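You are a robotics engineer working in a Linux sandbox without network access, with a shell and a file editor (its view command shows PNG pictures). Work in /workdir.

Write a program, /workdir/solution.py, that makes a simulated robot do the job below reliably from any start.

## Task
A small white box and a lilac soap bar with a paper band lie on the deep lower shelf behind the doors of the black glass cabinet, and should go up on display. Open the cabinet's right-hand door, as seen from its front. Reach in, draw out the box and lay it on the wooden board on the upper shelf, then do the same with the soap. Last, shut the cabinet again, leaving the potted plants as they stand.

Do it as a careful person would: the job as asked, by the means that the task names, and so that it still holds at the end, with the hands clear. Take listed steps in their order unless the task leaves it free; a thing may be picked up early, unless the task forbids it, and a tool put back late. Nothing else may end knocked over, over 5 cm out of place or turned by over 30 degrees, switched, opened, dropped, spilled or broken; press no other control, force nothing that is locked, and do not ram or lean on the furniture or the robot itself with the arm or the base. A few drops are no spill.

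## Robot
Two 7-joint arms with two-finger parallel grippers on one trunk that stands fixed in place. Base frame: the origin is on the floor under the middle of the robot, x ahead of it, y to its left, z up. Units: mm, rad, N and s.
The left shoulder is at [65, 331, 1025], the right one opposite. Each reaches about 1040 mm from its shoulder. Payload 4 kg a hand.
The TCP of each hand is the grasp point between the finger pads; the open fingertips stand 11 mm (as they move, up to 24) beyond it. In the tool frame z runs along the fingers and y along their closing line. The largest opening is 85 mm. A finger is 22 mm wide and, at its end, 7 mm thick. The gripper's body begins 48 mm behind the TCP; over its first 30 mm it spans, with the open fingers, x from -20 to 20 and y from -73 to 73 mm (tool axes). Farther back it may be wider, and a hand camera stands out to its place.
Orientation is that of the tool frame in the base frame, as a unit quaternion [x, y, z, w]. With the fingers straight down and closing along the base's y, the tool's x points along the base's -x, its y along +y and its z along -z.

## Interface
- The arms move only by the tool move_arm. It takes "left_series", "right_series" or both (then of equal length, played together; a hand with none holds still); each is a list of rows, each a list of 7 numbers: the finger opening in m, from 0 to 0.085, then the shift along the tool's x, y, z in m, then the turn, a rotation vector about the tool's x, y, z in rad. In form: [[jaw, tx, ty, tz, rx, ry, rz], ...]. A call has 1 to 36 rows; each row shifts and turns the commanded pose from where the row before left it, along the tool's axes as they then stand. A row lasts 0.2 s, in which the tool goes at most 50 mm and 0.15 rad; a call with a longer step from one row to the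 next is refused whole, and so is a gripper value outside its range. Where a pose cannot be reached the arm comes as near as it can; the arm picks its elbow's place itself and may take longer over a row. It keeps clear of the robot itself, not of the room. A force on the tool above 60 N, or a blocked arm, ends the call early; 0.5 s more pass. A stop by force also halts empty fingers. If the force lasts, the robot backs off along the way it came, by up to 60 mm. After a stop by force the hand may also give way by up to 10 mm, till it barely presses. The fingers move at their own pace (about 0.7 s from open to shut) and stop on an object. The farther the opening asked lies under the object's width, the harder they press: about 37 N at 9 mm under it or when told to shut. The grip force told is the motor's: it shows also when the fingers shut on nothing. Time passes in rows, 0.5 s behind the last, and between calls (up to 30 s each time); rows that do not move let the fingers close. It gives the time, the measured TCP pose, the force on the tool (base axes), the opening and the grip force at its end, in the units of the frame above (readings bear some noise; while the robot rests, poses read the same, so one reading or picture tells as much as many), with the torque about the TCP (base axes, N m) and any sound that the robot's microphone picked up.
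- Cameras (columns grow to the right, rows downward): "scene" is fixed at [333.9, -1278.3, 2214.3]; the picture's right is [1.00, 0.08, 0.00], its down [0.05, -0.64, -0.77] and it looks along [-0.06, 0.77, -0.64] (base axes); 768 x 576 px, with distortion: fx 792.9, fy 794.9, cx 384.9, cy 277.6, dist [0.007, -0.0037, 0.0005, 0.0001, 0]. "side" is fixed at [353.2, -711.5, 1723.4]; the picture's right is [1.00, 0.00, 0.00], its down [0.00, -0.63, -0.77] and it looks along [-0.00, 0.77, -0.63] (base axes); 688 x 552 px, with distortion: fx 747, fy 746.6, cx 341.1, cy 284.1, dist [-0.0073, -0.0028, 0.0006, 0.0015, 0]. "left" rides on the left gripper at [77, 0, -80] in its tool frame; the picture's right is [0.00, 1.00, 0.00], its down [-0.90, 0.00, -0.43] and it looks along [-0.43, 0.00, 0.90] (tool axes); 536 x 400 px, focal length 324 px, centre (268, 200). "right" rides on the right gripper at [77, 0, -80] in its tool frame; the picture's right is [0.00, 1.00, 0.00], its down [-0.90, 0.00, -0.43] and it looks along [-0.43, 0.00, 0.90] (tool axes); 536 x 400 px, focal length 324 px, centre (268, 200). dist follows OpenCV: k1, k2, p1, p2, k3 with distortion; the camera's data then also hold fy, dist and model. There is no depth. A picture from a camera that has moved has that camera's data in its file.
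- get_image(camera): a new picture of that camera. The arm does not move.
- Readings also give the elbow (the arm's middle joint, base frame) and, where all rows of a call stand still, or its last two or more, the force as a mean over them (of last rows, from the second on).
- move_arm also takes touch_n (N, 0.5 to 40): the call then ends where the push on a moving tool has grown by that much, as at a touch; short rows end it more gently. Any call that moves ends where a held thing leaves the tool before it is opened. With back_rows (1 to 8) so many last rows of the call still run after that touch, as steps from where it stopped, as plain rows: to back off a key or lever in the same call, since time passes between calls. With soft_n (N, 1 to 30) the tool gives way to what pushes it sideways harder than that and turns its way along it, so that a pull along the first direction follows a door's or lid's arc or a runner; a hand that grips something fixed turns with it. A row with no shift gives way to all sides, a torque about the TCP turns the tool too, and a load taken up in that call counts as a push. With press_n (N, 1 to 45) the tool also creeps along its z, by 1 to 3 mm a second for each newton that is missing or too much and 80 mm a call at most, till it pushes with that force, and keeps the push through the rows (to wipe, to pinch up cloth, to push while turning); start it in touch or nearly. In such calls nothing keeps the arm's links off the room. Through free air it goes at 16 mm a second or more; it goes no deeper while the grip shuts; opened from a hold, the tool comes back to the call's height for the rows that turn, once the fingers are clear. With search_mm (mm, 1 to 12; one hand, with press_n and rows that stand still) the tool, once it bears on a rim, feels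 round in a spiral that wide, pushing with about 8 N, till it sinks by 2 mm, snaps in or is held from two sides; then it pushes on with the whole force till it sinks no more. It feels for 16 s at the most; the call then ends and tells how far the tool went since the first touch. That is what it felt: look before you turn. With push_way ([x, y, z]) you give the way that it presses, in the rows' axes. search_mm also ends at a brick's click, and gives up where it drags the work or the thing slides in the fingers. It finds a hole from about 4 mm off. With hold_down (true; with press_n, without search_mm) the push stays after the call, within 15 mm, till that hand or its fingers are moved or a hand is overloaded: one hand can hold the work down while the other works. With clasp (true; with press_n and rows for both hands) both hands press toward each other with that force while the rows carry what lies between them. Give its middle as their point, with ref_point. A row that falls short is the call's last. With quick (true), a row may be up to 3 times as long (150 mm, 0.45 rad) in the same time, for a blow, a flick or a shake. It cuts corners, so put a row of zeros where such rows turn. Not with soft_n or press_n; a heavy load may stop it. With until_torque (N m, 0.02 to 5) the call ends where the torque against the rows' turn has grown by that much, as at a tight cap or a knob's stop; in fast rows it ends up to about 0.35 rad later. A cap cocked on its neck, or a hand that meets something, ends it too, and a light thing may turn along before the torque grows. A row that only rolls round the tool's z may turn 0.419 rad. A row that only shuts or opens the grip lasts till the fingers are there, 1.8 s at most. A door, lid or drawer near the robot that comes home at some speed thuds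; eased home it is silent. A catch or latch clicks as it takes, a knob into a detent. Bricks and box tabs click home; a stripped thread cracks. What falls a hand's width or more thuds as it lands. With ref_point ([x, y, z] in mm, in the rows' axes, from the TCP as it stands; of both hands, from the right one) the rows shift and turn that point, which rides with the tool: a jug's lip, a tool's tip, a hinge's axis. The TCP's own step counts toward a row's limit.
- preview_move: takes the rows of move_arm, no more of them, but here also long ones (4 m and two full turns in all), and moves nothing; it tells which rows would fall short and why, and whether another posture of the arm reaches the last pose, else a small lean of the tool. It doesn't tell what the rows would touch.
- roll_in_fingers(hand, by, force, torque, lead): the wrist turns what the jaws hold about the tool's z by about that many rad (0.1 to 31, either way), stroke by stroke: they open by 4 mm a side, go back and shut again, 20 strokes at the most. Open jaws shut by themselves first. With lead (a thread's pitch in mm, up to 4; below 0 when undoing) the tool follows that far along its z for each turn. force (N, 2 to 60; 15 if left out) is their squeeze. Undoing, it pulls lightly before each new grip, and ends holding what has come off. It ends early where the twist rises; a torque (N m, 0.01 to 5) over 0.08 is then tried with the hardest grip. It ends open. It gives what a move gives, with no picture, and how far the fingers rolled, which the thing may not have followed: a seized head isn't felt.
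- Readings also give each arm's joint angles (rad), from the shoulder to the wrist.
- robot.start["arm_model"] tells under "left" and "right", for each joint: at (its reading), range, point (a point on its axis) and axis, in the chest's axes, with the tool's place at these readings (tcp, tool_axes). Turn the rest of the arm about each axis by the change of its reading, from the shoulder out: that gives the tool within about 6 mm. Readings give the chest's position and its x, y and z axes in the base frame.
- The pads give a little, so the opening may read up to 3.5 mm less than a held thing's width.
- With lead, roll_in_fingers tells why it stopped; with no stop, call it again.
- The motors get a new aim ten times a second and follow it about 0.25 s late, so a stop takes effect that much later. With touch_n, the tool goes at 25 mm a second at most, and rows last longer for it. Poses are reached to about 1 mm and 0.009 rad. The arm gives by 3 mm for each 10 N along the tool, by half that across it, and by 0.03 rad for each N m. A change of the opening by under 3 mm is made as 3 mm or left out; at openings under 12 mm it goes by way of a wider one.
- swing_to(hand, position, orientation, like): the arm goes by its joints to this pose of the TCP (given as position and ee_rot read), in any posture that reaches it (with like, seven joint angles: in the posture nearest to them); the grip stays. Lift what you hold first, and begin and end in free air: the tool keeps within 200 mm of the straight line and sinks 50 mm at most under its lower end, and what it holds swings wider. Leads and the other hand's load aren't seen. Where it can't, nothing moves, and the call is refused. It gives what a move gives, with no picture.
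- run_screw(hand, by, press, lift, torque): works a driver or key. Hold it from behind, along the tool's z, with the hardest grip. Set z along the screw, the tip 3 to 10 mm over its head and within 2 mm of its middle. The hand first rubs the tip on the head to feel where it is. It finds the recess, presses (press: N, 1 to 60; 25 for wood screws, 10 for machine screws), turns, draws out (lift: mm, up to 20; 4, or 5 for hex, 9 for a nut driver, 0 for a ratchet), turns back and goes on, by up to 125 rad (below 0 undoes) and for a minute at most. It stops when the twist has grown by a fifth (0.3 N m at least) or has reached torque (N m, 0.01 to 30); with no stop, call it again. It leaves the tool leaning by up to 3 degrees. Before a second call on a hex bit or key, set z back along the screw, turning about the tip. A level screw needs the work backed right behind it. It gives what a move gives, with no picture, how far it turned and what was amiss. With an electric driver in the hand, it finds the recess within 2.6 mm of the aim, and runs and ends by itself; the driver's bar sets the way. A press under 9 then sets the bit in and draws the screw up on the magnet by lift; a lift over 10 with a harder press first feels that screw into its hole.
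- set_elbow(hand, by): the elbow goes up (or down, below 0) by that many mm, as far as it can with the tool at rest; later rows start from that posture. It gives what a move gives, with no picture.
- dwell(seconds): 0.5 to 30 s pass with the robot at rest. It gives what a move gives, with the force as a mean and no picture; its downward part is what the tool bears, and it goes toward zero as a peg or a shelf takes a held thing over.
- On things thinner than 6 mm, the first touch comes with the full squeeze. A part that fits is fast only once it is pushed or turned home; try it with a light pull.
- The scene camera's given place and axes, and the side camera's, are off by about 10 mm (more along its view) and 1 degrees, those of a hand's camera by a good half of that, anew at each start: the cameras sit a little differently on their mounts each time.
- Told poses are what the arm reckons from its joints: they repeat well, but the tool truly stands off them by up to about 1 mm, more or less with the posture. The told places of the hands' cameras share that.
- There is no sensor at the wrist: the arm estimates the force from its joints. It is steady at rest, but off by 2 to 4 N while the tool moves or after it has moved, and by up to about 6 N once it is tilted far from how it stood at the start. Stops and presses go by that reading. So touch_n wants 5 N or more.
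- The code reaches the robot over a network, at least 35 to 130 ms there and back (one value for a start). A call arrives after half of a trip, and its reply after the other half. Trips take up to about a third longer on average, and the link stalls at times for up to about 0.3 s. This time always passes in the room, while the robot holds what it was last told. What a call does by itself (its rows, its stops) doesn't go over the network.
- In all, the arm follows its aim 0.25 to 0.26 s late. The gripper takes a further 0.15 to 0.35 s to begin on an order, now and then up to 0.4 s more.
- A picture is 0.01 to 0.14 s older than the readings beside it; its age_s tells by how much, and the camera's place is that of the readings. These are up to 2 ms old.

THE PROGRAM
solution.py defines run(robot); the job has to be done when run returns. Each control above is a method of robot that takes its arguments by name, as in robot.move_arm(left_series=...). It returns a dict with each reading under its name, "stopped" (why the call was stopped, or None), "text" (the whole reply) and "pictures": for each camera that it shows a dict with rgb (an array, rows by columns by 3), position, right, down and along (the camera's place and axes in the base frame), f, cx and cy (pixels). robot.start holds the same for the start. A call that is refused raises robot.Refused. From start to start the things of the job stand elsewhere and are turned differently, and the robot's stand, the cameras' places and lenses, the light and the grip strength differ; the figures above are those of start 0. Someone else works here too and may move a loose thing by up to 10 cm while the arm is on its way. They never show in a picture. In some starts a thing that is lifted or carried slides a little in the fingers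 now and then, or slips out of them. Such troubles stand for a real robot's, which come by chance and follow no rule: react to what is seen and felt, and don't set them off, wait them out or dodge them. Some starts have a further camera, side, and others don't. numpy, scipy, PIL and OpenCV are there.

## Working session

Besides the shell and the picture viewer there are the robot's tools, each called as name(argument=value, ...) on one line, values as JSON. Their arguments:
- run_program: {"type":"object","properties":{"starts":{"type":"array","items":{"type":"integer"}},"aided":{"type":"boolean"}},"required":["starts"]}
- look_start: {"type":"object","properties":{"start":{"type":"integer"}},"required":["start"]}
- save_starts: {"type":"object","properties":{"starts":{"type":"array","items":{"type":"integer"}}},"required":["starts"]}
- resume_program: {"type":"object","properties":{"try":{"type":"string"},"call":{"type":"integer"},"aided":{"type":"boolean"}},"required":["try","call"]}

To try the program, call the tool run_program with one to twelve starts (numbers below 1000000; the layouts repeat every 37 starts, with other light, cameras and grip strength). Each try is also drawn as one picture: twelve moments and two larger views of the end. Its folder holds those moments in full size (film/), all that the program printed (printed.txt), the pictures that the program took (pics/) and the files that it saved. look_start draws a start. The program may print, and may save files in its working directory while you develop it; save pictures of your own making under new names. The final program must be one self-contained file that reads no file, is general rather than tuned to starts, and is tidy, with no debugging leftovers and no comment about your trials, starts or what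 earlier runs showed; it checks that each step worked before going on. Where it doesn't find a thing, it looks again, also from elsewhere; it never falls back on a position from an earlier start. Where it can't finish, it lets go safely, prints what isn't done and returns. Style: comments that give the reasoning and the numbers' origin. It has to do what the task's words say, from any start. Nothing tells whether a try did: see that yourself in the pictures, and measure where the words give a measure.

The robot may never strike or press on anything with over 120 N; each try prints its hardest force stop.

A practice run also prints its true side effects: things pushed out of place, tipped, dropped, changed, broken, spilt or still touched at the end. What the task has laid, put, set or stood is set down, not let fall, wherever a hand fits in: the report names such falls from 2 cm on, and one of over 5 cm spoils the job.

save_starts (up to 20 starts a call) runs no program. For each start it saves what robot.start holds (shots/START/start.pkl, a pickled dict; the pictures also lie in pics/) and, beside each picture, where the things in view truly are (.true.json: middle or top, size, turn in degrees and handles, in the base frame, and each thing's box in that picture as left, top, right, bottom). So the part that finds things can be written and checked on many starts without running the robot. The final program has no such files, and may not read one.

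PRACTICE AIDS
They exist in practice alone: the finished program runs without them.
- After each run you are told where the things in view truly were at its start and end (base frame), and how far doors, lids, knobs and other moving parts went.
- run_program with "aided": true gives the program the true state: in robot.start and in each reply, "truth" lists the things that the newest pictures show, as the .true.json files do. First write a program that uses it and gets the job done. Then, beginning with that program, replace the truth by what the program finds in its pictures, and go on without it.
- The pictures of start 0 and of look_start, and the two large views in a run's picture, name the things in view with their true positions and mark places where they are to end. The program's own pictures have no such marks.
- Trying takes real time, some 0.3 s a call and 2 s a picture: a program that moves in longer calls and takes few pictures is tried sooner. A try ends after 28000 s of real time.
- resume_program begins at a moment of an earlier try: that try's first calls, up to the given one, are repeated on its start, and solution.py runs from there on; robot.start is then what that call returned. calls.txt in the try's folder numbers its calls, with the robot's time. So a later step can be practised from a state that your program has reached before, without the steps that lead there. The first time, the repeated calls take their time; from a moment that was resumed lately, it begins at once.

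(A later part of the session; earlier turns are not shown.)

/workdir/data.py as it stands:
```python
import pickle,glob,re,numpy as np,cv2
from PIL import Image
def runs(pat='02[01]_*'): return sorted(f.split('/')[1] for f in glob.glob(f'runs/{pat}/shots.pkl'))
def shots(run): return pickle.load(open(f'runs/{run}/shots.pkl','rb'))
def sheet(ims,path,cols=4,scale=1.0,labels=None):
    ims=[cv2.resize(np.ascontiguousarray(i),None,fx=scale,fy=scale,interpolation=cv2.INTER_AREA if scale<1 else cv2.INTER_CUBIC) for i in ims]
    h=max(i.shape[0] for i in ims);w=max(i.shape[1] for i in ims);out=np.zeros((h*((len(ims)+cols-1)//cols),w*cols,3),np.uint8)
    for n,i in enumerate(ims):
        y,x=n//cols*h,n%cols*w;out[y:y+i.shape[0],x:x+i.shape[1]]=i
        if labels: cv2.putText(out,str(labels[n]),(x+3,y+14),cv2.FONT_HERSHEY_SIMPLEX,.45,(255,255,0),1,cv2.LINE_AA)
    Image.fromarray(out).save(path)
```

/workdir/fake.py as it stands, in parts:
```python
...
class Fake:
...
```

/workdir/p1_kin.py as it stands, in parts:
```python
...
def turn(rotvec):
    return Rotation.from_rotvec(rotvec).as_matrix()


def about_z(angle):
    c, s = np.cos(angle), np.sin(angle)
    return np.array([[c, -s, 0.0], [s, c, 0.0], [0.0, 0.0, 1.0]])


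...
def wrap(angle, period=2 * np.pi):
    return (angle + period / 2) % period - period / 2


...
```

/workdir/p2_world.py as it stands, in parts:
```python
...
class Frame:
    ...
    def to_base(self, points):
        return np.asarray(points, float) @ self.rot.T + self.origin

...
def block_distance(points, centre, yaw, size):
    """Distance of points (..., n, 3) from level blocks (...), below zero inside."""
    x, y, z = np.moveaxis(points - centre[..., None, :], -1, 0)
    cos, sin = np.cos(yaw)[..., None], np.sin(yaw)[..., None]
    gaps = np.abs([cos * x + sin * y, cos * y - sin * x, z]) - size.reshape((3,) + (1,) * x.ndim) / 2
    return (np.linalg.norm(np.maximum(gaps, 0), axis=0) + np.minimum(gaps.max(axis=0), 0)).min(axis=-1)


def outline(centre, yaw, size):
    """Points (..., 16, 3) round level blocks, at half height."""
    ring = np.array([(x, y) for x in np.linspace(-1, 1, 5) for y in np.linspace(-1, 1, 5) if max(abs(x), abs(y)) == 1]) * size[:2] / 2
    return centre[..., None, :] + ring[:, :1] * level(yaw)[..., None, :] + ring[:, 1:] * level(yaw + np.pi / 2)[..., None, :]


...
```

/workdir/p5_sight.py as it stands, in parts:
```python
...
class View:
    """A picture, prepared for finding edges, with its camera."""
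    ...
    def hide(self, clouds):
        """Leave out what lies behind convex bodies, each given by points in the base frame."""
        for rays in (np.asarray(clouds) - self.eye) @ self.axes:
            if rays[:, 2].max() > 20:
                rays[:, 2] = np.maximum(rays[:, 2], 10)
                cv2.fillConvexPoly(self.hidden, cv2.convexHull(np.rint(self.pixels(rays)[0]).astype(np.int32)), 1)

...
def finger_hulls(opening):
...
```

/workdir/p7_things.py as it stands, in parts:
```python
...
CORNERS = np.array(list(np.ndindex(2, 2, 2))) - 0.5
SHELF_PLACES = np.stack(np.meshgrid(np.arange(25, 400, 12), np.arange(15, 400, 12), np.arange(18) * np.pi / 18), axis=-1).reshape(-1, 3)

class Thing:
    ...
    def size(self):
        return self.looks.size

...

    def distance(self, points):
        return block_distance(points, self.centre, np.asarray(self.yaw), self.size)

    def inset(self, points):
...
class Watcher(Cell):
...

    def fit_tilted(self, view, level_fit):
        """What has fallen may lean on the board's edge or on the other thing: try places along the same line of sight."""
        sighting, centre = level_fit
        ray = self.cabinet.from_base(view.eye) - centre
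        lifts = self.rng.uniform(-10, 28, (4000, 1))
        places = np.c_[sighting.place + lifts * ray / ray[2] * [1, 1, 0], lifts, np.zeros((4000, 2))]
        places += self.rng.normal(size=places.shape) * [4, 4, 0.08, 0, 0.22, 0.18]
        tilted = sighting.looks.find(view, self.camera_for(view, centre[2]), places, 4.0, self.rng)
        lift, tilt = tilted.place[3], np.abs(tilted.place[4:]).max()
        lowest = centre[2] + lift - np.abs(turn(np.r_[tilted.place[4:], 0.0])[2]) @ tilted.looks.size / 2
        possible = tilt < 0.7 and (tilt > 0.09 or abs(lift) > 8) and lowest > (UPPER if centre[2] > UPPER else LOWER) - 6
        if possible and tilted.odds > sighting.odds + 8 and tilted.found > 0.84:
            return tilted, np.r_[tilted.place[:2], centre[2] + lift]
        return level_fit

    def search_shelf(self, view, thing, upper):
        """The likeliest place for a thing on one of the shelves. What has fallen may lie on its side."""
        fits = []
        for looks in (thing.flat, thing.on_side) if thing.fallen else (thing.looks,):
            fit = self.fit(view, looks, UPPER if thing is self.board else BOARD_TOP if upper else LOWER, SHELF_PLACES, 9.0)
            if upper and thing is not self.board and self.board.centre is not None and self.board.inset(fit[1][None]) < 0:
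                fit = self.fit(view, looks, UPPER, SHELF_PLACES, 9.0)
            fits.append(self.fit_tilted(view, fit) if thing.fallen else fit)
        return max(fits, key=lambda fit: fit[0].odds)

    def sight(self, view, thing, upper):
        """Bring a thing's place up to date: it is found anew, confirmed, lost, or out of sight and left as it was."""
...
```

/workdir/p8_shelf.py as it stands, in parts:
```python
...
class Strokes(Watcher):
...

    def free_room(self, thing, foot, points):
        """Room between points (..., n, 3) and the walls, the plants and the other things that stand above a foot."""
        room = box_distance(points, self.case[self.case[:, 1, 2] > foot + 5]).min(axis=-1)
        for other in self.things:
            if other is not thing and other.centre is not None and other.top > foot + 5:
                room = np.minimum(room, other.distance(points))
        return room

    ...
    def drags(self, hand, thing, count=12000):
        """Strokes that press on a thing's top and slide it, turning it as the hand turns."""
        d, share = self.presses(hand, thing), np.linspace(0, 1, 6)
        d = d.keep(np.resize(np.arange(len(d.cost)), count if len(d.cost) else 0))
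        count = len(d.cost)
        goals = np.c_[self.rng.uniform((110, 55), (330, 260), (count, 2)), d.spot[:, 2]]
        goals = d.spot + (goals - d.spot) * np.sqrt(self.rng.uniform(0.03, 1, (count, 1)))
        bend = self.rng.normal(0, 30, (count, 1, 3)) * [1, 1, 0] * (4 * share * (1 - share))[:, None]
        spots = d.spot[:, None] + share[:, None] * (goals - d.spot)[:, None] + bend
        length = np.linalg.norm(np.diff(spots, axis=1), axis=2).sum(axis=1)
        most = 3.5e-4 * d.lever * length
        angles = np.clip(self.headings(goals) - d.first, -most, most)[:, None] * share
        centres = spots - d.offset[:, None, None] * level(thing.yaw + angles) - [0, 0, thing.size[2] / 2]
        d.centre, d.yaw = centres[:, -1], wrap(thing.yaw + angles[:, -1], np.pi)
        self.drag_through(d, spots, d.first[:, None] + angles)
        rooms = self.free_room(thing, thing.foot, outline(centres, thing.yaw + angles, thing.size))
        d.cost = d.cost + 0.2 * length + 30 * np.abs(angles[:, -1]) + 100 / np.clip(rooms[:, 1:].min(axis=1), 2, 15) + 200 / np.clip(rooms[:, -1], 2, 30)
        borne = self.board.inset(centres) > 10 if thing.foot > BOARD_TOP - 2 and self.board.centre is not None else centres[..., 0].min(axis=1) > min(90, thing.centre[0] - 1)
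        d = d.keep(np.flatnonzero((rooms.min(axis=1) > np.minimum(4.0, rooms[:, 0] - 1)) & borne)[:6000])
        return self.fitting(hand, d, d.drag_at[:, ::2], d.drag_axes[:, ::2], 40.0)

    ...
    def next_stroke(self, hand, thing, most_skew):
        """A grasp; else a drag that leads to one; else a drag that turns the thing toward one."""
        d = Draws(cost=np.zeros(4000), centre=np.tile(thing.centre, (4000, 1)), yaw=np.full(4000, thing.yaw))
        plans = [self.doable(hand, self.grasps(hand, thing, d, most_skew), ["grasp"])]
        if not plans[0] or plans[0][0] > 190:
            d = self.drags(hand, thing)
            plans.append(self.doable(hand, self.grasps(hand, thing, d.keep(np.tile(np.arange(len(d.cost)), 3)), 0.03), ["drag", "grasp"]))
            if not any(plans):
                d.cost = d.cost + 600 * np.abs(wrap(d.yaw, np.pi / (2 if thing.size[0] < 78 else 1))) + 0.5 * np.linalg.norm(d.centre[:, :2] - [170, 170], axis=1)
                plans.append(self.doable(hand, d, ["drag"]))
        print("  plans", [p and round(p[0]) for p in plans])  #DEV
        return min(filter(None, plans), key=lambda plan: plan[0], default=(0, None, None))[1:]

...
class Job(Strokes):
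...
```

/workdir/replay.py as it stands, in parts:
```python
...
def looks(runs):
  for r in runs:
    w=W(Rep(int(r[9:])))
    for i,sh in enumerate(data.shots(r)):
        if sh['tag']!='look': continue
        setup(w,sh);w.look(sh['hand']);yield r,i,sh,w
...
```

run_program(starts=[50,15,2,7], aided=true)

```text
start 50: the program ran to its end; ended at 272 s after 113 calls; force stops 0; side effects: tape refill box was let fall 4 cm into its place; picture: runs/028_start50/film.png
truly, at the start (base frame, mm): glass plant cabinet near door middle [529.0, -48.0, 1047.0], turned to 0.0 degrees (shut 0.0, open 105.0); tape refill box middle [821.0, 5.0, 756.0], turned 82.0 degrees; serving board middle [782.0, -49.0, 1056.0], turned 179.0 degrees; lavender soap middle [844.0, -106.0, 756.0], turned 45.0 degrees; glass plant cabinet far door middle [529.0, 288.0, 1047.0], turned to 0.0 degrees (shut 0.0, open 105.0); tiny pilea middle [651.0, 256.0, 1100.0], turned -45.0 degrees; tiny fern middle [677.0, 376.0, 1107.0], turned 160.0 degrees; tiny fern middle [746.0, 130.0, 1105.0], turned -43.0 degrees
truly, at the end (base frame, mm): glass plant cabinet near door middle [529.0, -48.0, 1047.0], turned to -0.0 degrees (shut 0.0, open 105.0); tape refill box middle [754.0, 46.0, 1062.0], turned -2.0 degrees; serving board middle [782.0, -49.0, 1056.0], turned 179.0 degrees; lavender soap middle [844.0, -106.0, 756.0], turned 45.0 degrees; glass plant cabinet far door middle [529.0, 288.0, 1047.0], turned to 0.0 degrees (shut 0.0, open 105.0); tiny pilea middle [651.0, 256.0, 1100.0], turned -45.0 degrees; tiny fern middle [746.0, 130.0, 1105.0], turned -43.0 degrees; tiny fern middle [677.0, 376.0, 1107.0], turned 160.0 degrees; tiny pothos middle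 [670.0, 129.0, 795.0], turned 51.0 degrees
truly, parts that move: glass plant cabinet near door turns from 0 (shut) to 105 (open) degrees: 0 at the start, 0 to 90.1 on the way, -0 at the end; glass plant cabinet far door turns from 0 (shut) to 105 (open) degrees: 0 at the start, 0 to 0 on the way, 0 at the end
DROP TEST box [ 250.  239. 1119.] on board
DROPPED at [ 240.7  237.8 1132.3] None None
Given up: the box could not be gripped
Not done: the box isn't on the board; the soap isn't on the board

start 15: the program ran to its end; ended at 535 s after 245 calls; force stops 0; side effects: orange board was pushed out of place; picture: runs/028_start15/film.png
truly, at the start (base frame, mm): glass plant cabinet near door middle [579.0, -98.0, 1047.0], turned to 0.0 degrees (shut 0.0, open 105.0); tape refill box middle [790.0, -53.0, 756.0], turned 1.0 degrees; serving board middle [800.0, -111.0, 1056.0], turned 152.0 degrees; lavender soap middle [800.0, -124.0, 756.0], turned 18.0 degrees; glass plant cabinet far door middle [579.0, 238.0, 1047.0], turned to 0.0 degrees (shut 0.0, open 105.0); tiny pilea middle [663.0, 206.0, 1100.0], turned -45.0 degrees; tiny fern middle [758.0, 80.0, 1105.0], turned -43.0 degrees; tiny fern middle [689.0, 326.0, 1107.0], turned 160.0 degrees
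truly, at the end (base frame, mm): glass plant cabinet near door middle [579.0, -98.0, 1047.0], turned to 0.0 degrees (shut 0.0, open 105.0); tape refill box middle [804.0, -193.0, 1076.0], turned -11.0 degrees; serving board middle [774.0, -159.0, 1056.0], turned 160.0 degrees; lavender soap middle [731.0, -113.0, 1076.0], turned -13.0 degrees; glass plant cabinet far door middle [579.0, 238.0, 1047.0], turned to -0.0 degrees (shut 0.0, open 105.0); tiny pilea middle [663.0, 206.0, 1100.0], turned -45.0 degrees; tiny fern middle [689.0, 326.0, 1107.0], turned 160.0 degrees; tiny fern middle [758.0, 80.0, 1105.0], turned -42.0 degrees; tiny pothos middle [682.0, 79.0, 795.0], turned 51.0 degrees; tiny succulent middle [704.0, 327.0, 778.0], turned 7.0 degrees
truly, parts that move: glass plant cabinet near door turns from 0 (shut) to 105 (open) degrees: 0 at the start, 0 to 100.8 on the way, 0 at the end; glass plant cabinet far door turns from 0 (shut) to 105 (open) degrees: 0 at the start, 0 to 0 on the way, -0 at the end
DROP TEST box [ 265.  222. 1102.] on board
DROPPED at [ 248.3  226.3 1115.1] None None
DROP TEST soap [ 144.  211. 1111.] on board
DROPPED at [ 136.7  214.2 1124.2] None None
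Done: box and soap lie on the board, and the door is shut.

start 2: the program ran to its end; ended at 335 s after 146 calls; force stops 0; side effects: none; picture: runs/028_start2/film.png
truly, at the start (base frame, mm): glass plant cabinet near door middle [529.0, 152.0, 1047.0], turned to 0.0 degrees (shut 0.0, open 105.0); tape refill box middle [764.0, 200.0, 756.0], turned 0.0 degrees; serving board middle [676.0, 115.0, 1056.0], turned -156.0 degrees; lavender soap middle [781.0, 79.0, 756.0], turned -172.0 degrees; glass plant cabinet far door middle [529.0, 488.0, 1047.0], turned to 0.0 degrees (shut 0.0, open 105.0); tiny fern middle [710.0, 330.0, 1105.0], turned -43.0 degrees
truly, at the end (base frame, mm): glass plant cabinet near door middle [529.0, 152.0, 1047.0], turned to -0.0 degrees (shut 0.0, open 105.0); tape refill box middle [632.0, 73.0, 1076.0], turned -25.0 degrees; serving board middle [685.0, 92.0, 1056.0], turned -168.0 degrees; lavender soap middle [738.0, 130.0, 1076.0], turned 176.0 degrees; glass plant cabinet far door middle [529.0, 488.0, 1047.0], turned to 0.0 degrees (shut 0.0, open 105.0); tiny fern middle [710.0, 330.0, 1105.0], turned -43.0 degrees; tiny pothos middle [634.0, 329.0, 795.0], turned 51.0 degrees
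truly, parts that move: glass plant cabinet near door turns from 0 (shut) to 105 (open) degrees: 0 at the start, 0 to 90.3 on the way, -0 at the end; glass plant cabinet far door turns from 0 (shut) to 105 (open) degrees: 0 at the start, 0 to 0 on the way, 0 at the end
STOPPED stopped in row 7 (left hand): the held thing left the tool; the commanded pose is now the measured one [-0.5 -3.9  0.6]
DROPPED at [174.7  72.1 882.2] stopped in row 7 (left hand): the held thing left the tool; the commanded pose is now the measured one None
DROP TEST soap [ 215.  239. 1109.] on board
DROPPED at [ 195.4  241.1 1121.1] None None
Done: box and soap lie on the board, and the door is shut.

start 7: the program ran to its end; ended at 354 s after 156 calls; force stops 1, the hardest at 60 N; side effects: none; picture: runs/028_start7/film.png
truly, at the start (base frame, mm): glass plant cabinet near door middle [549.0, 128.0, 1047.0], turned to 0.0 degrees (shut 0.0, open 105.0); tape refill box middle [702.0, 367.0, 756.0], turned 23.0 degrees; serving board middle [727.0, 157.0, 1056.0], turned 47.0 degrees; lavender soap middle [769.0, 300.0, 756.0], turned 70.0 degrees; glass plant cabinet far door middle [312.0, 365.0, 1047.0], turned to 0.0 degrees (shut 0.0, open 105.0); tiny pilea middle [396.0, 404.0, 1100.0], turned 0.0 degrees; tiny fern middle [553.0, 382.0, 1105.0], turned 2.0 degrees; tiny fern middle [329.0, 508.0, 1107.0], turned -155.0 degrees
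truly, at the end (base frame, mm): glass plant cabinet near door middle [549.0, 128.0, 1047.0], turned to 0.0 degrees (shut 0.0, open 105.0); tape refill box middle [729.0, 215.0, 1076.0], turned 43.0 degrees; serving board middle [724.0, 147.0, 1056.0], turned 45.0 degrees; lavender soap middle [689.0, 124.0, 1076.0], turned 9.0 degrees; glass plant cabinet far door middle [312.0, 365.0, 1047.0], turned to -0.0 degrees (shut 0.0, open 105.0); tiny pilea middle [396.0, 404.0, 1100.0], turned 0.0 degrees; tiny fern middle [553.0, 382.0, 1105.0], turned 2.0 degrees; tiny pothos middle [499.0, 328.0, 795.0], turned 96.0 degrees
truly, parts that move: glass plant cabinet near door turns from 0 (shut) to 105 (open) degrees: 0 at the start, 0 to 90.4 on the way, 0 at the end; glass plant cabinet far door turns from 0 (shut) to 105 (open) degrees: 0 at the start, 0 to 0 on the way, -0 at the end
STOPPED stopped in row 12 (left hand): the arm was blocked (hand on something outside); the commanded pose is now the measured one [-2.   3.  -1.4]
DROP TEST box [ 265.  139. 1106.] on board
DROPPED at [ 156.   108.7 1123.7] None None
STOPPED stopped in row 9 (left hand): the force on the tool passed its limit at 60 N (the readings are from after the stop); the commanded pose is now the measured one [-2.3  1.1  1.6]
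Done: box and soap lie on the board, and the door is shut.
```

```bash
cd /workdir; cat > tmp/lg.sh <<'E'
# usage: lg.sh RUN from [to]
sed -n "/$2/,${3:+/}${3:-\$}${3:+/}p" runs/$1/dev.txt | grep -v '^door \|  path \|elbow\|make way\|pot \|as much as was asked' | sed 's/; the commanded.*one//' | cut -c1-${W:-175}
E
bash tmp/lg.sh 028_start50 "DROP TEST" | head -24; echo; bash tmp/lg.sh 028_start15 "DROP TEST" | sed 's/ err \[[^]]*\] *-\?[0-9]*//g; s/ o[0-9]* f[0-9.]*//g' | head -75
```

```text
DROP TEST box [ 250.  239. 1119.] on board
DROPPED at [ 240.7  237.8 1132.3] None None
    #8 board [ 257  167 1056] -1 o42 f1.00 err [-1.8 -0.3  0. ] -0 | box [ 245  265 1062] -7 o65 f1.00 err [-1.6 -1.   0. ] -0
  plans [None, None, None]
    #9 board [ 255  166 1056] -1 o96 f1.00 err [-4. -1.  0.] -0 | box [ 243  264 1062] -7 o87 f0.94 err [-3.  -2.1  0. ] -0
  plans [None, None, None]
    #10 board [ 257  165 1056] -1 o80 f0.95 err [-2.3 -1.8  0. ] -0 | box [ 242  262 1062] -7 o74 f0.85 err [-4.4 -3.4  0. ] -0
  plans [None, None, None]
    #11 board [ 257  166 1056] -1 o75 f1.00 err [-1.9 -1.1  0. ] -0 | box [ 243  263 1062] -8 o63 f0.88 err [-3.  -3.2  0. ] -1
  plans [None, None, None]
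    #12 board [ 257  166 1056] -1 o72 f1.00 err [-2.4 -1.2  0. ] 0 | box [ 205  250 1088] -1 o89 f0.90 slope [-8.  7.] err [-41.8 -15.4  25.9] 6
  plans [None, None, None]
    #13 board [ 255  167 1056] -1 o78 f1.00 err [-3.8 -0.1  0. ] 0 | box [ 243  264 1062] -7 o107 f0.98 err [-3.3 -1.5  0. ] -0
  plans [None, 526]
    #14 board [ 256  164 1056] -2 o72 f0.93 err [-2.7 -2.3  0. ] -0 | box [ 241  262 1062] -7 o59 f0.77 err [-5.1 -4.   0. ] -0
  plans [None, None, None]
     contrast 0.040 faint 0.028
    #15 board [ 257  165 1056] -1 o72 f1.00 err [-2.  -1.5  0. ] -0 | box [ 193  242 1096] 2 o62 f0.85 slope [-11.  -1.] SIDE err [-53.7 -23.5  34.1] 9
  plans [None, None, None]
    #16 board [ 257  165 1056] -1 o67 f1.00 err [-2.4 -1.6  0. ] -0 | box [ 243  263 1062] -8 o92 f0.88 err [-3.7 -2.8  0. ] -1
  plans [None, None, 415]
  drag box [ 243.  263. 1062.] -8 to [ 232.  261. 1062.] -1 spread 29.0
    #17 board [ 258  166 1056] -2 o25 f1.00 err [-1.5 -0.4  0. ] -0 | box [ 245  265 1062] -8 o52 f0.97 err [-1.5 -1.1  0. ] -1
   pressing [-1.4  2.6  3.4]

DROP TEST box [ 265.  222. 1102.] on board
DROPPED at [ 248.3  226.3 1115.1] None None
    #4 board [ 227  158 1056] -28 | box [ 271  240 1067] -29 slope [-10. -19.]
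  plans [None, 373]
  drag box [ 271.  240. 1067.] -29 to [ 113.  223. 1067.] -16 spread 0.0
    #5 board [ 227  158 1056] -28 | box [ 271  241 1067] -29 slope [-10. -18.]
   pressing [ 2.6 -3.2 -2.5]
    #6 board [ 227  157 1056] -28 | box [ 270  244 1062] -28
  plans [None, None, 554]
  drag box [ 270.  244. 1062.] -28 to [ 315.  244. 1062.] -24 spread 43.0
    #7 board [ 226  158 1056] -28 | box [ 269  244 1062] -28
   pressing [ 1.2 -2.2  1.3]
    #8 box [ 310  240 1062] -25
  plans [None, None, 371]
  drag box [ 310.  240. 1062.] -25 to [ 278.  257. 1062.] -8 spread 36.0
    #9 board [ 226  158 1056] -28 | box [ 309  240 1062] -25
   pressing [-0.8 -3.1  1.7]
     board glimpsed (array([233.8, 153.8,  -0.5]), np.float64(15.572170972824097), np.float64(5.306369858790717), np.float64(0.17391304347826086), np.float64(1.0))
    #10 box [ 274  251 1062] -14
  plans [None, None, 388]
  drag box [ 274.  251. 1062.] -14 to [ 295.  248. 1062.] -9 spread 33.0
    #11 board [ 226  158 1056] -28 | box [ 274  251 1062] -14
   pressing [ 0.5 -2.3  1.1]
    #12 board [ 227  158 1056] -28 | box [ 292  245 1062] -10
  plans [None, None, 274]
  drag box [ 292.  245. 1062.] -10 to [ 321.  250. 1062.] 0 spread 27.0
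    #13 board [ 227  158 1056] -28 | box [ 292  245 1062] -10
   pressing [-0.3 -3.2  1.6]
    #14 box [ 316  246 1062] -2
  plans [None, None, 336]
    #15 board [ 227  157 1056] -28 | box [ 317  246 1062] -2
  plans [None, None, 282]
  drag box [ 317.  246. 1062.] -2 to [ 312.  252. 1062.] 1 spread 27.0
    #16 box [ 316  246 1062] -2
   pressing [-0.7 -2.7  0.5]
     contrast 0.018 faint 0.014
    #17 box [ 273  393 1069] -5 SIDE
  plans [None, None, None]
    #18 board [ 228  156 1056] -28
  plans [None, None, None]
    #19 board [ 228  156 1056] -28 | box [ 309  250 1062] 1
  plans [None, None, 317]
  drag box [ 309.  250. 1062.] 1 to [ 298.  252. 1062.] 1 spread 23.0
    #20 board [ 227  158 1056] -28 | box [ 307  249 1062] 1
   pressing [-0.1 -2.9  0.6]
    #21 box [ 291  249 1062] 1
  plans [None, 385]
  drag box [ 291.  249. 1062.] 1 to [ 143.   60. 1062.] -26 spread 22.0
    #22 board [ 226  158 1056] -28 | box [ 291  250 1062] 2
   pressing [ 0.8 -2.1 -1.4]
    #23 board [ 214  131 1056] -23 | box [ 252  219 1064] -28 slope [ -5. -17.]
  plans [None, 387]
    #24 board [ 213  131 1056] -24 | box [ 248  214 1064] -23
  plans [None, 402]
  drag box [ 248.  214. 1064.] -23 to [ 112.  224. 1064.] -15 spread 27.0
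    #25 board [ 212  132 1056] -23 | box [ 251  216 1062] -23
   pressing [ 0.8 -2.8  2.5]
     board LOST (array([205.2, 126.1,  -0.3]), np.float64(0.6148810386657715), np.float64(1.5624967720395995), np.float64(0.3125), np.float64(0.3333333333333333))
    #26 box [ 116  236 1061] -17 slope [-0.  0.]
  plans [111]
  grasp box [ 116.  236. 1061.] -17 heading -11 skew -6 along -9 open 75 
    #27 board [ 201  111 1056] -20 | box [ 115  236 1062] -17
  clamp 36.3 39.1 12.0
picked box 325.8
  bring False 40 0 t 328.3
    #28 board [ 202  109 1056] -20
  lay at [ 232.   75. 1076.] -11.0 cost 85.0 t 328.3
  down [ 0.4 -3.1  0.8] [ 0.  -0.1  0.7]
    #29 board [ 202  110 1056] -20 | box [ 233   75 1076] -11
laid box [ 232.8   74.7 1076. ] -10.907809990164516 335.9
    #30 soap [228 144 756] 18
  plans [78]
  grasp soap [228. 144. 756.] 18 heading 12 skew 5 along -9 open 80 
    #31 soap [228 144 756] 18
  clamp 42.1 49.9 32.1
```

```bash
cd /workdir; bash tmp/lg.sh 028_start7 "DROP TEST" "picked box" | sed 's/ o[0-9]* f[0-9.]*//g' | head -40; echo; bash tmp/lg.sh 028_start2 "DROP TEST" "picked soap"| sed 's/ o[0-9]* f[0-9.]*//g' | head -30; bash tmp/lg.sh 028_start15 "DROP TEST soap" "picked soap"| sed 's/ o[0-9]* f[0-9.]*//g' | head -30
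```

```text
DROP TEST box [ 265.  139. 1106.] on board
DROPPED at [ 156.   108.7 1123.7] None None
    #6 board [ 151   63 1056] 2 err [-1.   0.3  0. ] -0 | box [ 162  101 1076] -50 err [-0.7  0.1  0. ] 0
  plans [None, 206]
  drag box [ 162.  101. 1076.] -50 to [ 164.   85. 1076.] -40 spread 20.0
    #7 board [ 151   64 1056] 1 err [-1.7  0.7  0. ] -0 | box [ 162  101 1076] -50 err [-0.6 -0.3  0. ] -0
   pressing [-3.3  0.8  3.1]
    #8 board [ 151   63 1056] 1 err [-1.3 -0.3  0. ] -0 | box [ 164   88 1070] -45 slope [ 2. -7.] err [ 0.3 -1.1 -5.5] 0
  plans [None, 260]
  drag box [ 164.   88. 1070.] -45 to [ 115.  173. 1071.] -36 spread 0.0
    #9 board [ 151   64 1056] 2 err [-1.2  0.4  0. ] -0 | box [ 163   89 1076] -44 err [-0.9  0.6  0. ] 1
   pressing [-1.8  1.1 -0.8]
    #10 board [ 151   64 1056] 2 err [-1.3  1.   0. ] -0 | box [ 142  152 1072] -59 slope [ -1. -10.] err [-0.4  0.2  0. ] -0
  plans [None, None, 689]
  drag box [ 142.  152. 1072.] -59 to [ 171.  149. 1072.] -47 spread 0.0
    #11 board [ 150   64 1056] 1 err [-2.  1.  0.] -1 | box [ 164  164 1069] -70 slope [-1. -9.] err [ 0.  -0.5 -0.7] 0
  plans [None, None, 819]
  drag box [ 164.  164. 1069.] -70 to [ 194.  205. 1070.] -57 spread 0.0
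    #12 board [ 151   64 1056] 2 err [-1.8  0.4  0. ] -0 | box [ 178  172 1069] -76 slope [ 0. -9.] err [-0.  -0.6 -1.5] -0
  plans [None, None, 899]
  drag box [ 178.  172. 1069.] -76 to [ 127.  217. 1069.] -64 spread 0.0
    #13 board [ 151   64 1056] 2 err [-1.7  0.4  0. ] -0 | box [ 186  175 1068] -80 slope [ 1. -8.] err [ 0.1 -0.6 -0.6] -0
  plans [None, None, 931]
    #14 board [ 151   62 1056] 1 err [-1.2 -0.9  0. ] -1 | box [ 190  177 1069] -84 slope [  0. -10.] err [-0.8 -0.7  0.5] -2
  plans [None, None, 968]
  drag box [ 190.  177. 1069.] -84 to [ 188.  183. 1070.] -71 spread 0.0
    #15 board [ 152   64 1056] 2 err [-0.8  0.8  0. ] -0 | box [ 191  177 1068] -83 slope [ 1. -9.] err [ 0.6 -0.3 -0.7] -1
STOPPED stopped in row 9 (left hand): the force on the tool passed its limit at 60 N (the readings are from after the stop) [-2.3  1.1  1.6]
   pressing [-2.3  1.1  1.6]
    #16 board [ 143   60 1056] -0 err [-0.3  1.8  0. ] -0 | box [ 179  167 1069] 90 slope [ 1. -9.] err [ 0.2  0.1 -0.3] -0
  plans [None, None, 1022]
  drag box [ 179.  167. 1069.] 90 to [ 157.  201. 1068.] -79 spread 0.0
    #17 board [ 143   60 1056] 0 err [-0.5  1.3  0. ] 0 | box [ 178  167 1069] 90 slope [-0. -9.] err [-0.3  0.2 -0.4] -0
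   pressing [-1.6  0.8  0.4]
    #18 board [ 142   54 1056] -0 err [-1.4 -4.3  0. ] -0 | box [ 155  183 1062] -82 err [-0.7 -0.1  0. ] -1
  plans [None, 331]
  drag box [ 155.  183. 1062.] -82 to [ 143.  182. 1062.] -31 spread 35.0
    #19 board [ 142   60 1056] 0 err [-1.1  1.6  0. ] 0 | box [ 156  183 1062] -82 err [-0.6  0.   0. ] -0
   pressing [-2.1  1.   4.5]
    #20 board [ 142   60 1056] -0 err [-1.6  1.6  0. ] -0 | box [ 139  183 1062] -44 err [-0.6 -0.8  0. ] -0

DROP TEST soap [ 215.  239. 1109.] on board
DROPPED at [ 195.4  241.1 1121.1] None None
    #13 board [ 153  133 1056] 24 err [-0.5  0.6  0. ] -0 | soap [ 191  265 1062] 7 err [-0.8 -0.   0. ] 0
  plans [None, None, 345]
  drag soap [ 191.  265. 1062.] 7 to [ 299.  223. 1062.] 0 spread 34.0
    #14 board [ 153  132 1056] 24 err [-0.6  0.4  0. ] -0 | soap [ 191  265 1062] 7 err [-1.1  0.1  0. ] 0
   pressing [-2.7 -1.6  5. ]
    #15 soap [ 292  229 1062] 11 err [-0.4 -0.6  0. ] -0
  plans [None, None, 244]
  drag soap [ 292.  229. 1062.] 11 to [ 300.  204. 1062.] 0 spread 31.0
    #16 soap [ 293  230 1062] 11 err [-0.2 -0.3  0. ] -0
   pressing [-0.3 -2.7  5.6]
    #17 soap [ 297  203 1062] 2 err [-0.9 -0.3  0. ] 0
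  plans [None, None, 251]
  drag soap [ 297.  203. 1062.] 2 to [ 313.  191. 1062.] 1 spread 30.0
    #18 soap [ 296  203 1062] 2 err [-1.6 -0.8  0. ] -0
   pressing [ 1.8 -2.9  4.8]
    #19 soap [ 304  188 1062] 1 err [-1.3 -0.   0. ] 0
  plans [None, None, 234]
  drag soap [ 304.  188. 1062.] 1 to [ 307.  204. 1062.] 0 spread 30.0
    #20 soap [ 304  187 1062] 1 err [-1.4 -0.3  0. ] 0
   pressing [ 0.7 -4.3  5.9]
    #21 soap [ 301  204 1062] 1 err [-0.9 -0.1  0. ] -0
  plans [None, None, 241]
  drag soap [ 301.  204. 1062.] 1 to [ 307.  206. 1062.] 0 spread 30.0
    #22 soap [ 301  204 1062] 1 err [-1. -0.  0.] 0
   pressing [ 1.8 -4.6  5.2]
    #23 soap [ 300  204 1062] 0 err [-0.2  0.   0. ] -1
  plans [None, None, 228]
    #24 board [ 161  109 1056] 12 err [-1.3  0.1  0. ] 0 | box [ 109   90 1076] -25 err [-1.  -0.2  0. ] -0 | soap [ 297  203 1062] -0 err [-3.5
DROP TEST soap [ 144.  211. 1111.] on board
DROPPED at [ 136.7  214.2 1124.2] None None
    #32 board [ 202  111 1056] -20 err [-0.3  1.8  0. ] 0 | box [ 232   76 1076] -11 err [-0.   1.4  0. ] -0 | soap [ 164  242 1074] -15 SIDE err
  drag soap [ 164.  242. 1074.] -15 to [ 154.  205. 1074.] -15 spread 0.0
    #33 board [ 200  111 1056] -20 err [-1.6  2.2  0. ] 0 | soap [ 164  243 1074] -15 SIDE err [0.3 1.  0. ] 0
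   pressing [-0.4 -2.4 -2.9]
    #34 board [ 200  111 1056] -20 err [-2.3  1.8  0. ] 0 | box [ 232   76 1076] -11 err [-0.   1.2  0. ] -0 | soap [ 162  238 1062] -18 err [-0.
  plans [None, None, 251]
  drag soap [ 162.  238. 1062.] -18 to [ 185.  241. 1062.] -3 spread 41.0
    #35 board [ 199  112 1056] -20 err [-3.   2.9  0. ] 0 | soap [ 162  238 1062] -18 err [-0.7  0.2  0. ] 0
   pressing [-0.8 -2.5  1.7]
     board glimpsed (array([202.9, 110.2,  -0.3]), np.float64(21.958709597587585), np.float64(5.6615998115003645), np.float64(0.22916666666666666), np.float64(1.0))
    #36 soap [ 177  237 1062] -11 err [-0.3  0.2  0. ] -0
  plans [None, None, 234]
  drag soap [ 177.  237. 1062.] -11 to [ 171.  247. 1062.] 0 spread 36.0
    #37 board [ 200  111 1056] -20 err [-2.4  2.5  0. ] 0 | soap [ 177  236 1062] -10 err [-0.9 -0.2  0. ] 0
   pressing [-0.9 -2.5  2.7]
     board glimpsed (array([209.8, 107.9,  -0.3]), np.float64(21.819245100021362), np.float64(5.670831037834295), np.float64(0.22916666666666666), np.float64(1.0))
    #38 soap [ 165  245 1062] -4 err [-0.5  0.6  0. ] 0
  plans [None, 318]
  drag soap [ 165.  245. 1062.] -4 to [ 120.  243. 1062.] -4 spread 34.0
    #39 board [ 201  110 1056] -20 err [-0.8  1.6  0. ] 0 | soap [ 165  245 1062] -4 err [-0.8  0.3  0. ] 0
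   pressing [ 2.1 -1.8  2.8]
    #40 board [ 199  111 1056] -20 err [-3.2  2.3  0. ] -0 | soap [ 116  239 1060] -5 slope [ 2. -6.] err [ 0.1 -0.4 -1.8] -1
  plans [65]
  grasp soap [ 116.  239. 1060.] -5 heading -4 skew -1 along -17 open 85 
    #41 board [ 201  110 1056] -20 err [-1.   1.8  0. ] 0 | box [ 226   78 1076] -10 err [-6.3  2.9  0. ] 0 | soap [ 115  239 1062] -4 err [-0.9
  clamp 42.0 49.9 32.9
picked soap 450.8
```

```bash
cd /workdir; python - <<'E'
def sub(f,a,b,n=1):
    s=open(f).read();assert s.count(a)>=1,(f,a);open(f,'w').write(s.replace(a,b,n))
sub('p7_things.py','''    def distance(self, points):
        return block_distance(points, self.centre, np.asarray(self.yaw), self.size)
''','''    def distance(self, points, taller=0.0):
        return block_distance(points, self.centre, np.asarray(self.yaw), self.size + [0, 0, taller])
''')
sub('p7_things.py','''        lift, tilt = tilted.place[3], np.abs(tilted.place[4:]).max()
        lowest = centre[2] + lift - np.abs(turn(np.r_[tilted.place[4:], 0.0])[2]) @ tilted.looks.size / 2
        possible = tilt < 0.7 and (tilt > 0.09 or abs(lift) > 8) and lowest > (UPPER if centre[2] > UPPER else LOWER) - 6
        if possible and tilted.odds > sighting.odds + 8 and tilted.found > 0.84:
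            return tilted, np.r_[tilted.place[:2], centre[2] + lift]
        return level_fit
''','''        u, v, yaw, lift, roll, pitch = tilted.place
        tilt, centre = np.hypot(roll, pitch), np.array([u, v, centre[2] + lift])
        underside = centre + (UNDERSIDE * tilted.looks.size) @ (about_z(yaw) @ turn([roll, pitch, 0.0])).T
        gaps = [other.distance(underside) for other in self.things if other is not thing and other.centre is not None]
        gap = min(gaps + [underside[:, 2].min() - (UPPER if centre[2] > UPPER else LOWER)])
        possible = tilt < 0.8 and (tilt > 0.09 or abs(lift) > 8) and -5 < gap < 4
        print("     tilt", np.degrees(tilt).round(), "lift %.1f gap %.1f odds %.0f %.0f" % (lift, gap, tilted.odds, sighting.odds)) if tilted.odds > max(40, sighting.odds + 8) else 0  #DEV
        return (tilted, centre) if possible and tilted.odds > sighting.odds + 8 and tilted.found > 0.84 else level_fit
''')
sub('p7_things.py','def fit_tilted(self, view, level_fit):','def fit_tilted(self, view, thing, level_fit):')
sub('p7_things.py','self.fit_tilted(view, fit)','self.fit_tilted(view, thing, fit)',2)
sub('p7_things.py','SHELF_PLACES =','UNDERSIDE = np.array(list(np.ndindex(9, 9, 1))) / 8 - 0.5\nSHELF_PLACES =')
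sub('p8_shelf.py','def free_room(self, thing, foot, points):','def free_room(self, thing, foot, points, taller=0.0):')
sub('p8_shelf.py','room = np.minimum(room, other.distance(points))','room = np.minimum(room, other.distance(points, taller))')
sub('p8_shelf.py','rooms = self.free_room(thing, thing.foot, outline(centres, thing.yaw + angles, thing.size))','rooms = self.free_room(thing, thing.foot, outline(centres, thing.yaw + angles, thing.size), taller=200.0)')
sub('p8_shelf.py','''                d.cost = d.cost + 600 * np.abs(wrap(d.yaw, np.pi / (2 if thing.size[0] < 78 else 1))) + 0.5 * np.linalg.norm(d.centre[:, :2] - [170, 170], axis=1)
''','''                askew = np.abs(wrap(d.yaw, np.pi / (2 if thing.size[0] < 78 else 1)))
                d.cost = d.cost + 600 * np.maximum(askew - 0.25, 0) + 1.2 * np.linalg.norm(d.centre[:, :2] - [140, 170], axis=1)
''')
E
cat > tmp/tilt.py <<'E'
import sys;sys.path.insert(0,'/workdir')
import data,viz,fake,time
from p8_shelf import *
np.set_printoptions(suppress=True,linewidth=200,precision=1)
run,name=sys.argv[1:3];S=data.shots(run);j=Job(fake.Fake(int(run.split('start')[1])%37));j.note=lambda t,b,s:0
t=getattr(j,name);t.fallen=True
for i in map(int,sys.argv[3:]):
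    sh=S[i];j.cabinet=Frame(*sh['cab']);v=View(sh['pic']);v.eye,v.axes=sh['eye'];at,A=sh['pose'];v.hide(finger_hulls(min(sh['width'],85))@A.T+at)
    for o in j.things:
        if o is not t: o.centre,o.yaw,_=sh['after'][o.name]
    t0=time.time();j.sight(v,t,v.eye[2]>UPPER+60)
    T=[x for x in sh['truth'] if name in x['name']]
    print(i,t.centre,'%.0f'%np.degrees(t.yaw),np.degrees(t.slope[:2]),'side'*(t.looks is t.on_side),T and t.centre is not None and (j.cabinet.to_base(t.centre)-T[0]['centre'])@j.cabinet.rot)
E
export OMP_NUM_THREADS=1; python tmp/tilt.py 026_start50 box 8 9; python tmp/tilt.py 028_start7 box 7 8 9 10 11 16 18; python tmp/tilt.py 028_start50 box 11 12 14 15;  python tmp/tilt.py 028_start15 box 4 5 16 17 23 24 26; python tmp/tilt.py 028_start15 soap 39 40; cat moved.sh; cat t_moved.py
```

```text
     tilt 24.0 lift 4.8 gap -2.8 odds 73 21
8 [ 244.6   74.8 1066.8] -5 [ 2.7 23.7]  [-0.6 -1.  -2.2]
     tilt 7.0 lift 24.1 gap 3.4 odds 40 18
     tilt 24.0 lift 0.1 gap -2.6 odds 61 18
9 [ 244.3   74.7 1066.9] -5 [ 2.6 23.6]  [-0.9 -1.2 -2.1]
7 [ 161.8  101.1 1076. ] -50 [0. 0.]  [-0.6 -0.3  0. ]
     tilt 2.0 lift -1.4 gap -2.7 odds 63 53
     tilt 7.0 lift -19.3 gap -11.0 odds 46 19
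8 [ 163.6   88.2 1076. ] -45 [0. 0.]  [-0.2 -0.5  0. ]
9 [ 162.9   89.3 1076. ] -44 [0. 0.]  [-0.9  0.6  0. ]
     tilt 11.0 lift 9.7 gap -1.0 odds 72 47
     tilt 15.0 lift 1.7 gap -9.5 odds 45 21
10 [ 141.7  151.8 1071.7] -59 [ -1.3 -11.1]  [-0.2  0.2 -0.3]
     tilt 9.0 lift 7.3 gap -2.1 odds 89 21
     tilt 9.0 lift -6.6 gap -14.1 odds 64 24
11 [ 163.9  164.5 1069.3] -70 [-0.9 -9. ]  [ 0.  -0.6 -0.7]
     tilt 9.0 lift 6.7 gap -1.6 odds 57 43
     tilt 15.0 lift 3.2 gap -9.4 odds 48 29
16 [ 179.   167.3 1068.7] 90 [ 0.8 -9.4]  [ 0.3  0.1 -0.3]
18 [ 155.5  182.6 1062. ] -82 [0. 0.]  [-0.7 -0.1  0. ]
     tilt 1.0 lift -4.4 gap -5.0 odds 76 63
     tilt 10.0 lift 11.9 gap 3.2 odds 61 32
11 [ 243.4  262.6 1062. ] -8 [0. 0.]  [-3.  -3.2  0. ]
     tilt 6.0 lift 9.6 gap 4.7 odds 52 13
12 [ 241.9  263.1 1062. ] -8 [0. 0.]  [-4.4 -2.7  0. ]
     tilt 15.0 lift 12.2 gap -1.0 odds 64 41
14 [ 241.3  261.8 1062. ] -7 [0. 0.]  [-5. -4.  0.]
     tilt 1.0 lift -4.7 gap -5.5 odds 85 62
     tilt 11.0 lift 27.3 gap 3.9 odds 62 45
     contrast 0.041 faint 0.028
15 [ 192.3  242.2 1096.3] 2 [-11.3  -0.7] side [-54.  -23.6  34.3]
     tilt 22.0 lift 4.9 gap -2.4 odds 77 11
4 [ 270.5  240.4 1066.9] -29 [-10.3 -19.9]  [-0.3  0.5 -1.1]
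     tilt 21.0 lift 5.2 gap -1.7 odds 62 29
     tilt 30.0 lift 1.8 gap -2.7 odds 51 26
5 [ 270.7  240.7 1067.2] -29 [-10.  -18.8]  [-0.1  0.8 -0.8]
     tilt 13.0 lift -5.7 gap -10.3 odds 42 30
16 [ 316.3  245.6 1062. ] -2 [0. 0.]  [-0.5  0.6  0. ]
17 [ 306.6  249.6 1062. ] 1 [0. 0.]  [-0.1  0.6  0. ]
     tilt 18.0 lift 1.8 gap -6.5 odds 63 33
     box LOST (array([307.3, 263.4,   0. ]), np.float64(-6.634624481201172), np.float64(2.2350467635045614), np.float64(0.625), np.float64(0.32142857142857145))
23 None 1 [0. 0.]  False
     tilt 6.0 lift -14.2 gap 15.1 odds 99 55
     tilt 2.0 lift -11.4 gap -12.3 odds 74 35
24 None 1 [0. 0.]  False
     tilt 4.0 lift -15.9 gap -5.2 odds 61 30
26 None 1 [0. 0.]  False
39 [ 165.   244.9 1062. ] -4 [0. 0.]  [-0.8  0.3  0. ]
40 [ 115.3  239.7 1062. ] -4 [0. 0.]  [-0.5  0.2  0. ]
export OMP_NUM_THREADS=1
timeout 570 python3 t_moved.py $1 $2 0 3 2 4 8 5 12 6 36 10 > tmp/ma.txt 2>&1 & timeout 570 python3 t_moved.py $1 $2 35 34 7 22 28 1 16 24 25 9 19 > tmp/mb.txt 2>&1; wait; cat tmp/ma.txt tmp/mb.txt | cut -c1-220
"""Stroke planning alone, for things moved by 40..100 mm. usage: t_moved.py box|soap n layouts..."""
import sys,fake,time,io,contextlib,pickle,os
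from p8_shelf import *
POTS={0:(131,345),1:(176,326),2:(111,345),3:(130,345),4:(129,345),5:(152,345),6:(115,345),7:(112,345),8:(194,345),9:(164,345),10:(138,345),11:(138,345),12:(149,345),13:(147,345),14:(127,344),15:(109,345),16:(131,344),17:(131,345),18:(123,345),19:(175,365),20:(136,345),21:(120,345),22:(175,325),23:(152,345),24:(159,344),25:(196,344),26:(136,344),27:(158,345),28:(176,344),29:(148,344),30:(150,345),31:(146,345),32:(126,345),33:(144,344),34:(109,345),35:(149,345),36:(162,345)}
def ready(k):
    r=fake.Fake(k);j=fake.FakeJob(r);j.locate();f=f'tmp/ready{k}.pkl'
    if os.path.exists(f):
        hand,q,j.door,j.way,j.jaw,j.at_door=pickle.load(open(f,'rb'))
        for h in q: r.set(h,q[h])
        j.now=dict(r.now);j.aim={h:j.pose(h) for h in q}
    else:
        hand=j.better_hand();j.open_door(hand=='right');j.seek(hand,j.board);j.survey(hand,LOWER_VIEWS[0])
        pickle.dump((hand,{h:j.joints(h) for h in j.arms},j.door,j.way,j.jaw,j.at_door),open(f,'wb'))
    for t in j.things: t.centre,t.yaw=j.true[t.name][0].copy(),j.true[t.name][1]
    if not os.environ.get('NOPOT'): j.case=np.concatenate([CASE,POT+np.r_[POTS[k],0]])
    return j,hand
def displaced(j,k,t,rng):
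    c,y=j.true[t.name]
    while True:
        n=c+level(np.asarray(rng.uniform(0,6.283)))*rng.uniform(40,100);P=outline(n,np.asarray(y),t.size)
        o=j.soap if t is j.box else j.box
        if P[:,0].max()<405 and P[:,1].min()>3 and np.linalg.norm(P[:,:2]-POTS[k],axis=1).min()>38 and (o.centre is None or o.distance(P)>3): return n,y
if __name__=='__main__':
  name,n=sys.argv[1],int(sys.argv[2]);bad=tot=0;strokes=0
  for k in map(int,sys.argv[3:]):
    out=[];t0=time.time()
    for i in range(n):
      with contextlib.redirect_stdout(io.StringIO()):
        j,hand=ready(k);rng=np.random.default_rng(k*100+i);t=getattr(j,name)
        if name=='soap': j.box.centre=None
        t.centre,t.yaw=displaced(j,k,t,rng);first=(*t.centre[:2],np.degrees(t.yaw));kinds='';sb=0
        for a in range(12):
            kind,d=Job.next_stroke(j,hand,t,np.radians(6+a/2));u=t
            if not kind:
                u,d=j.clear_way(hand,t) if sb%2 else (None,None);kinds+='X' if d else '?';j.leeway=max(LEEWAY-2*sb,3);sb+=1
            else: kinds+=kind[0]
            if kind=='grasp': break
            if d: u.centre,u.yaw=d.centre+np.r_[rng.normal(0,3,2),0],d.yaw+rng.normal(0,.06)
      tot+=1;bad+=kinds[-1]!='g';strokes+=len(kinds)*(kinds[-1]=='g')
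      out.append(kinds+('(%d,%d,%d)'%first if len(kinds)>3 else ''))
    print(k,hand[0],' '.join(out),'cpu %.0f'%(time.time()-t0),flush=True)
  print('failed',bad,'of',tot,'strokes %.2f'%(strokes/max(tot-bad,1)))
```

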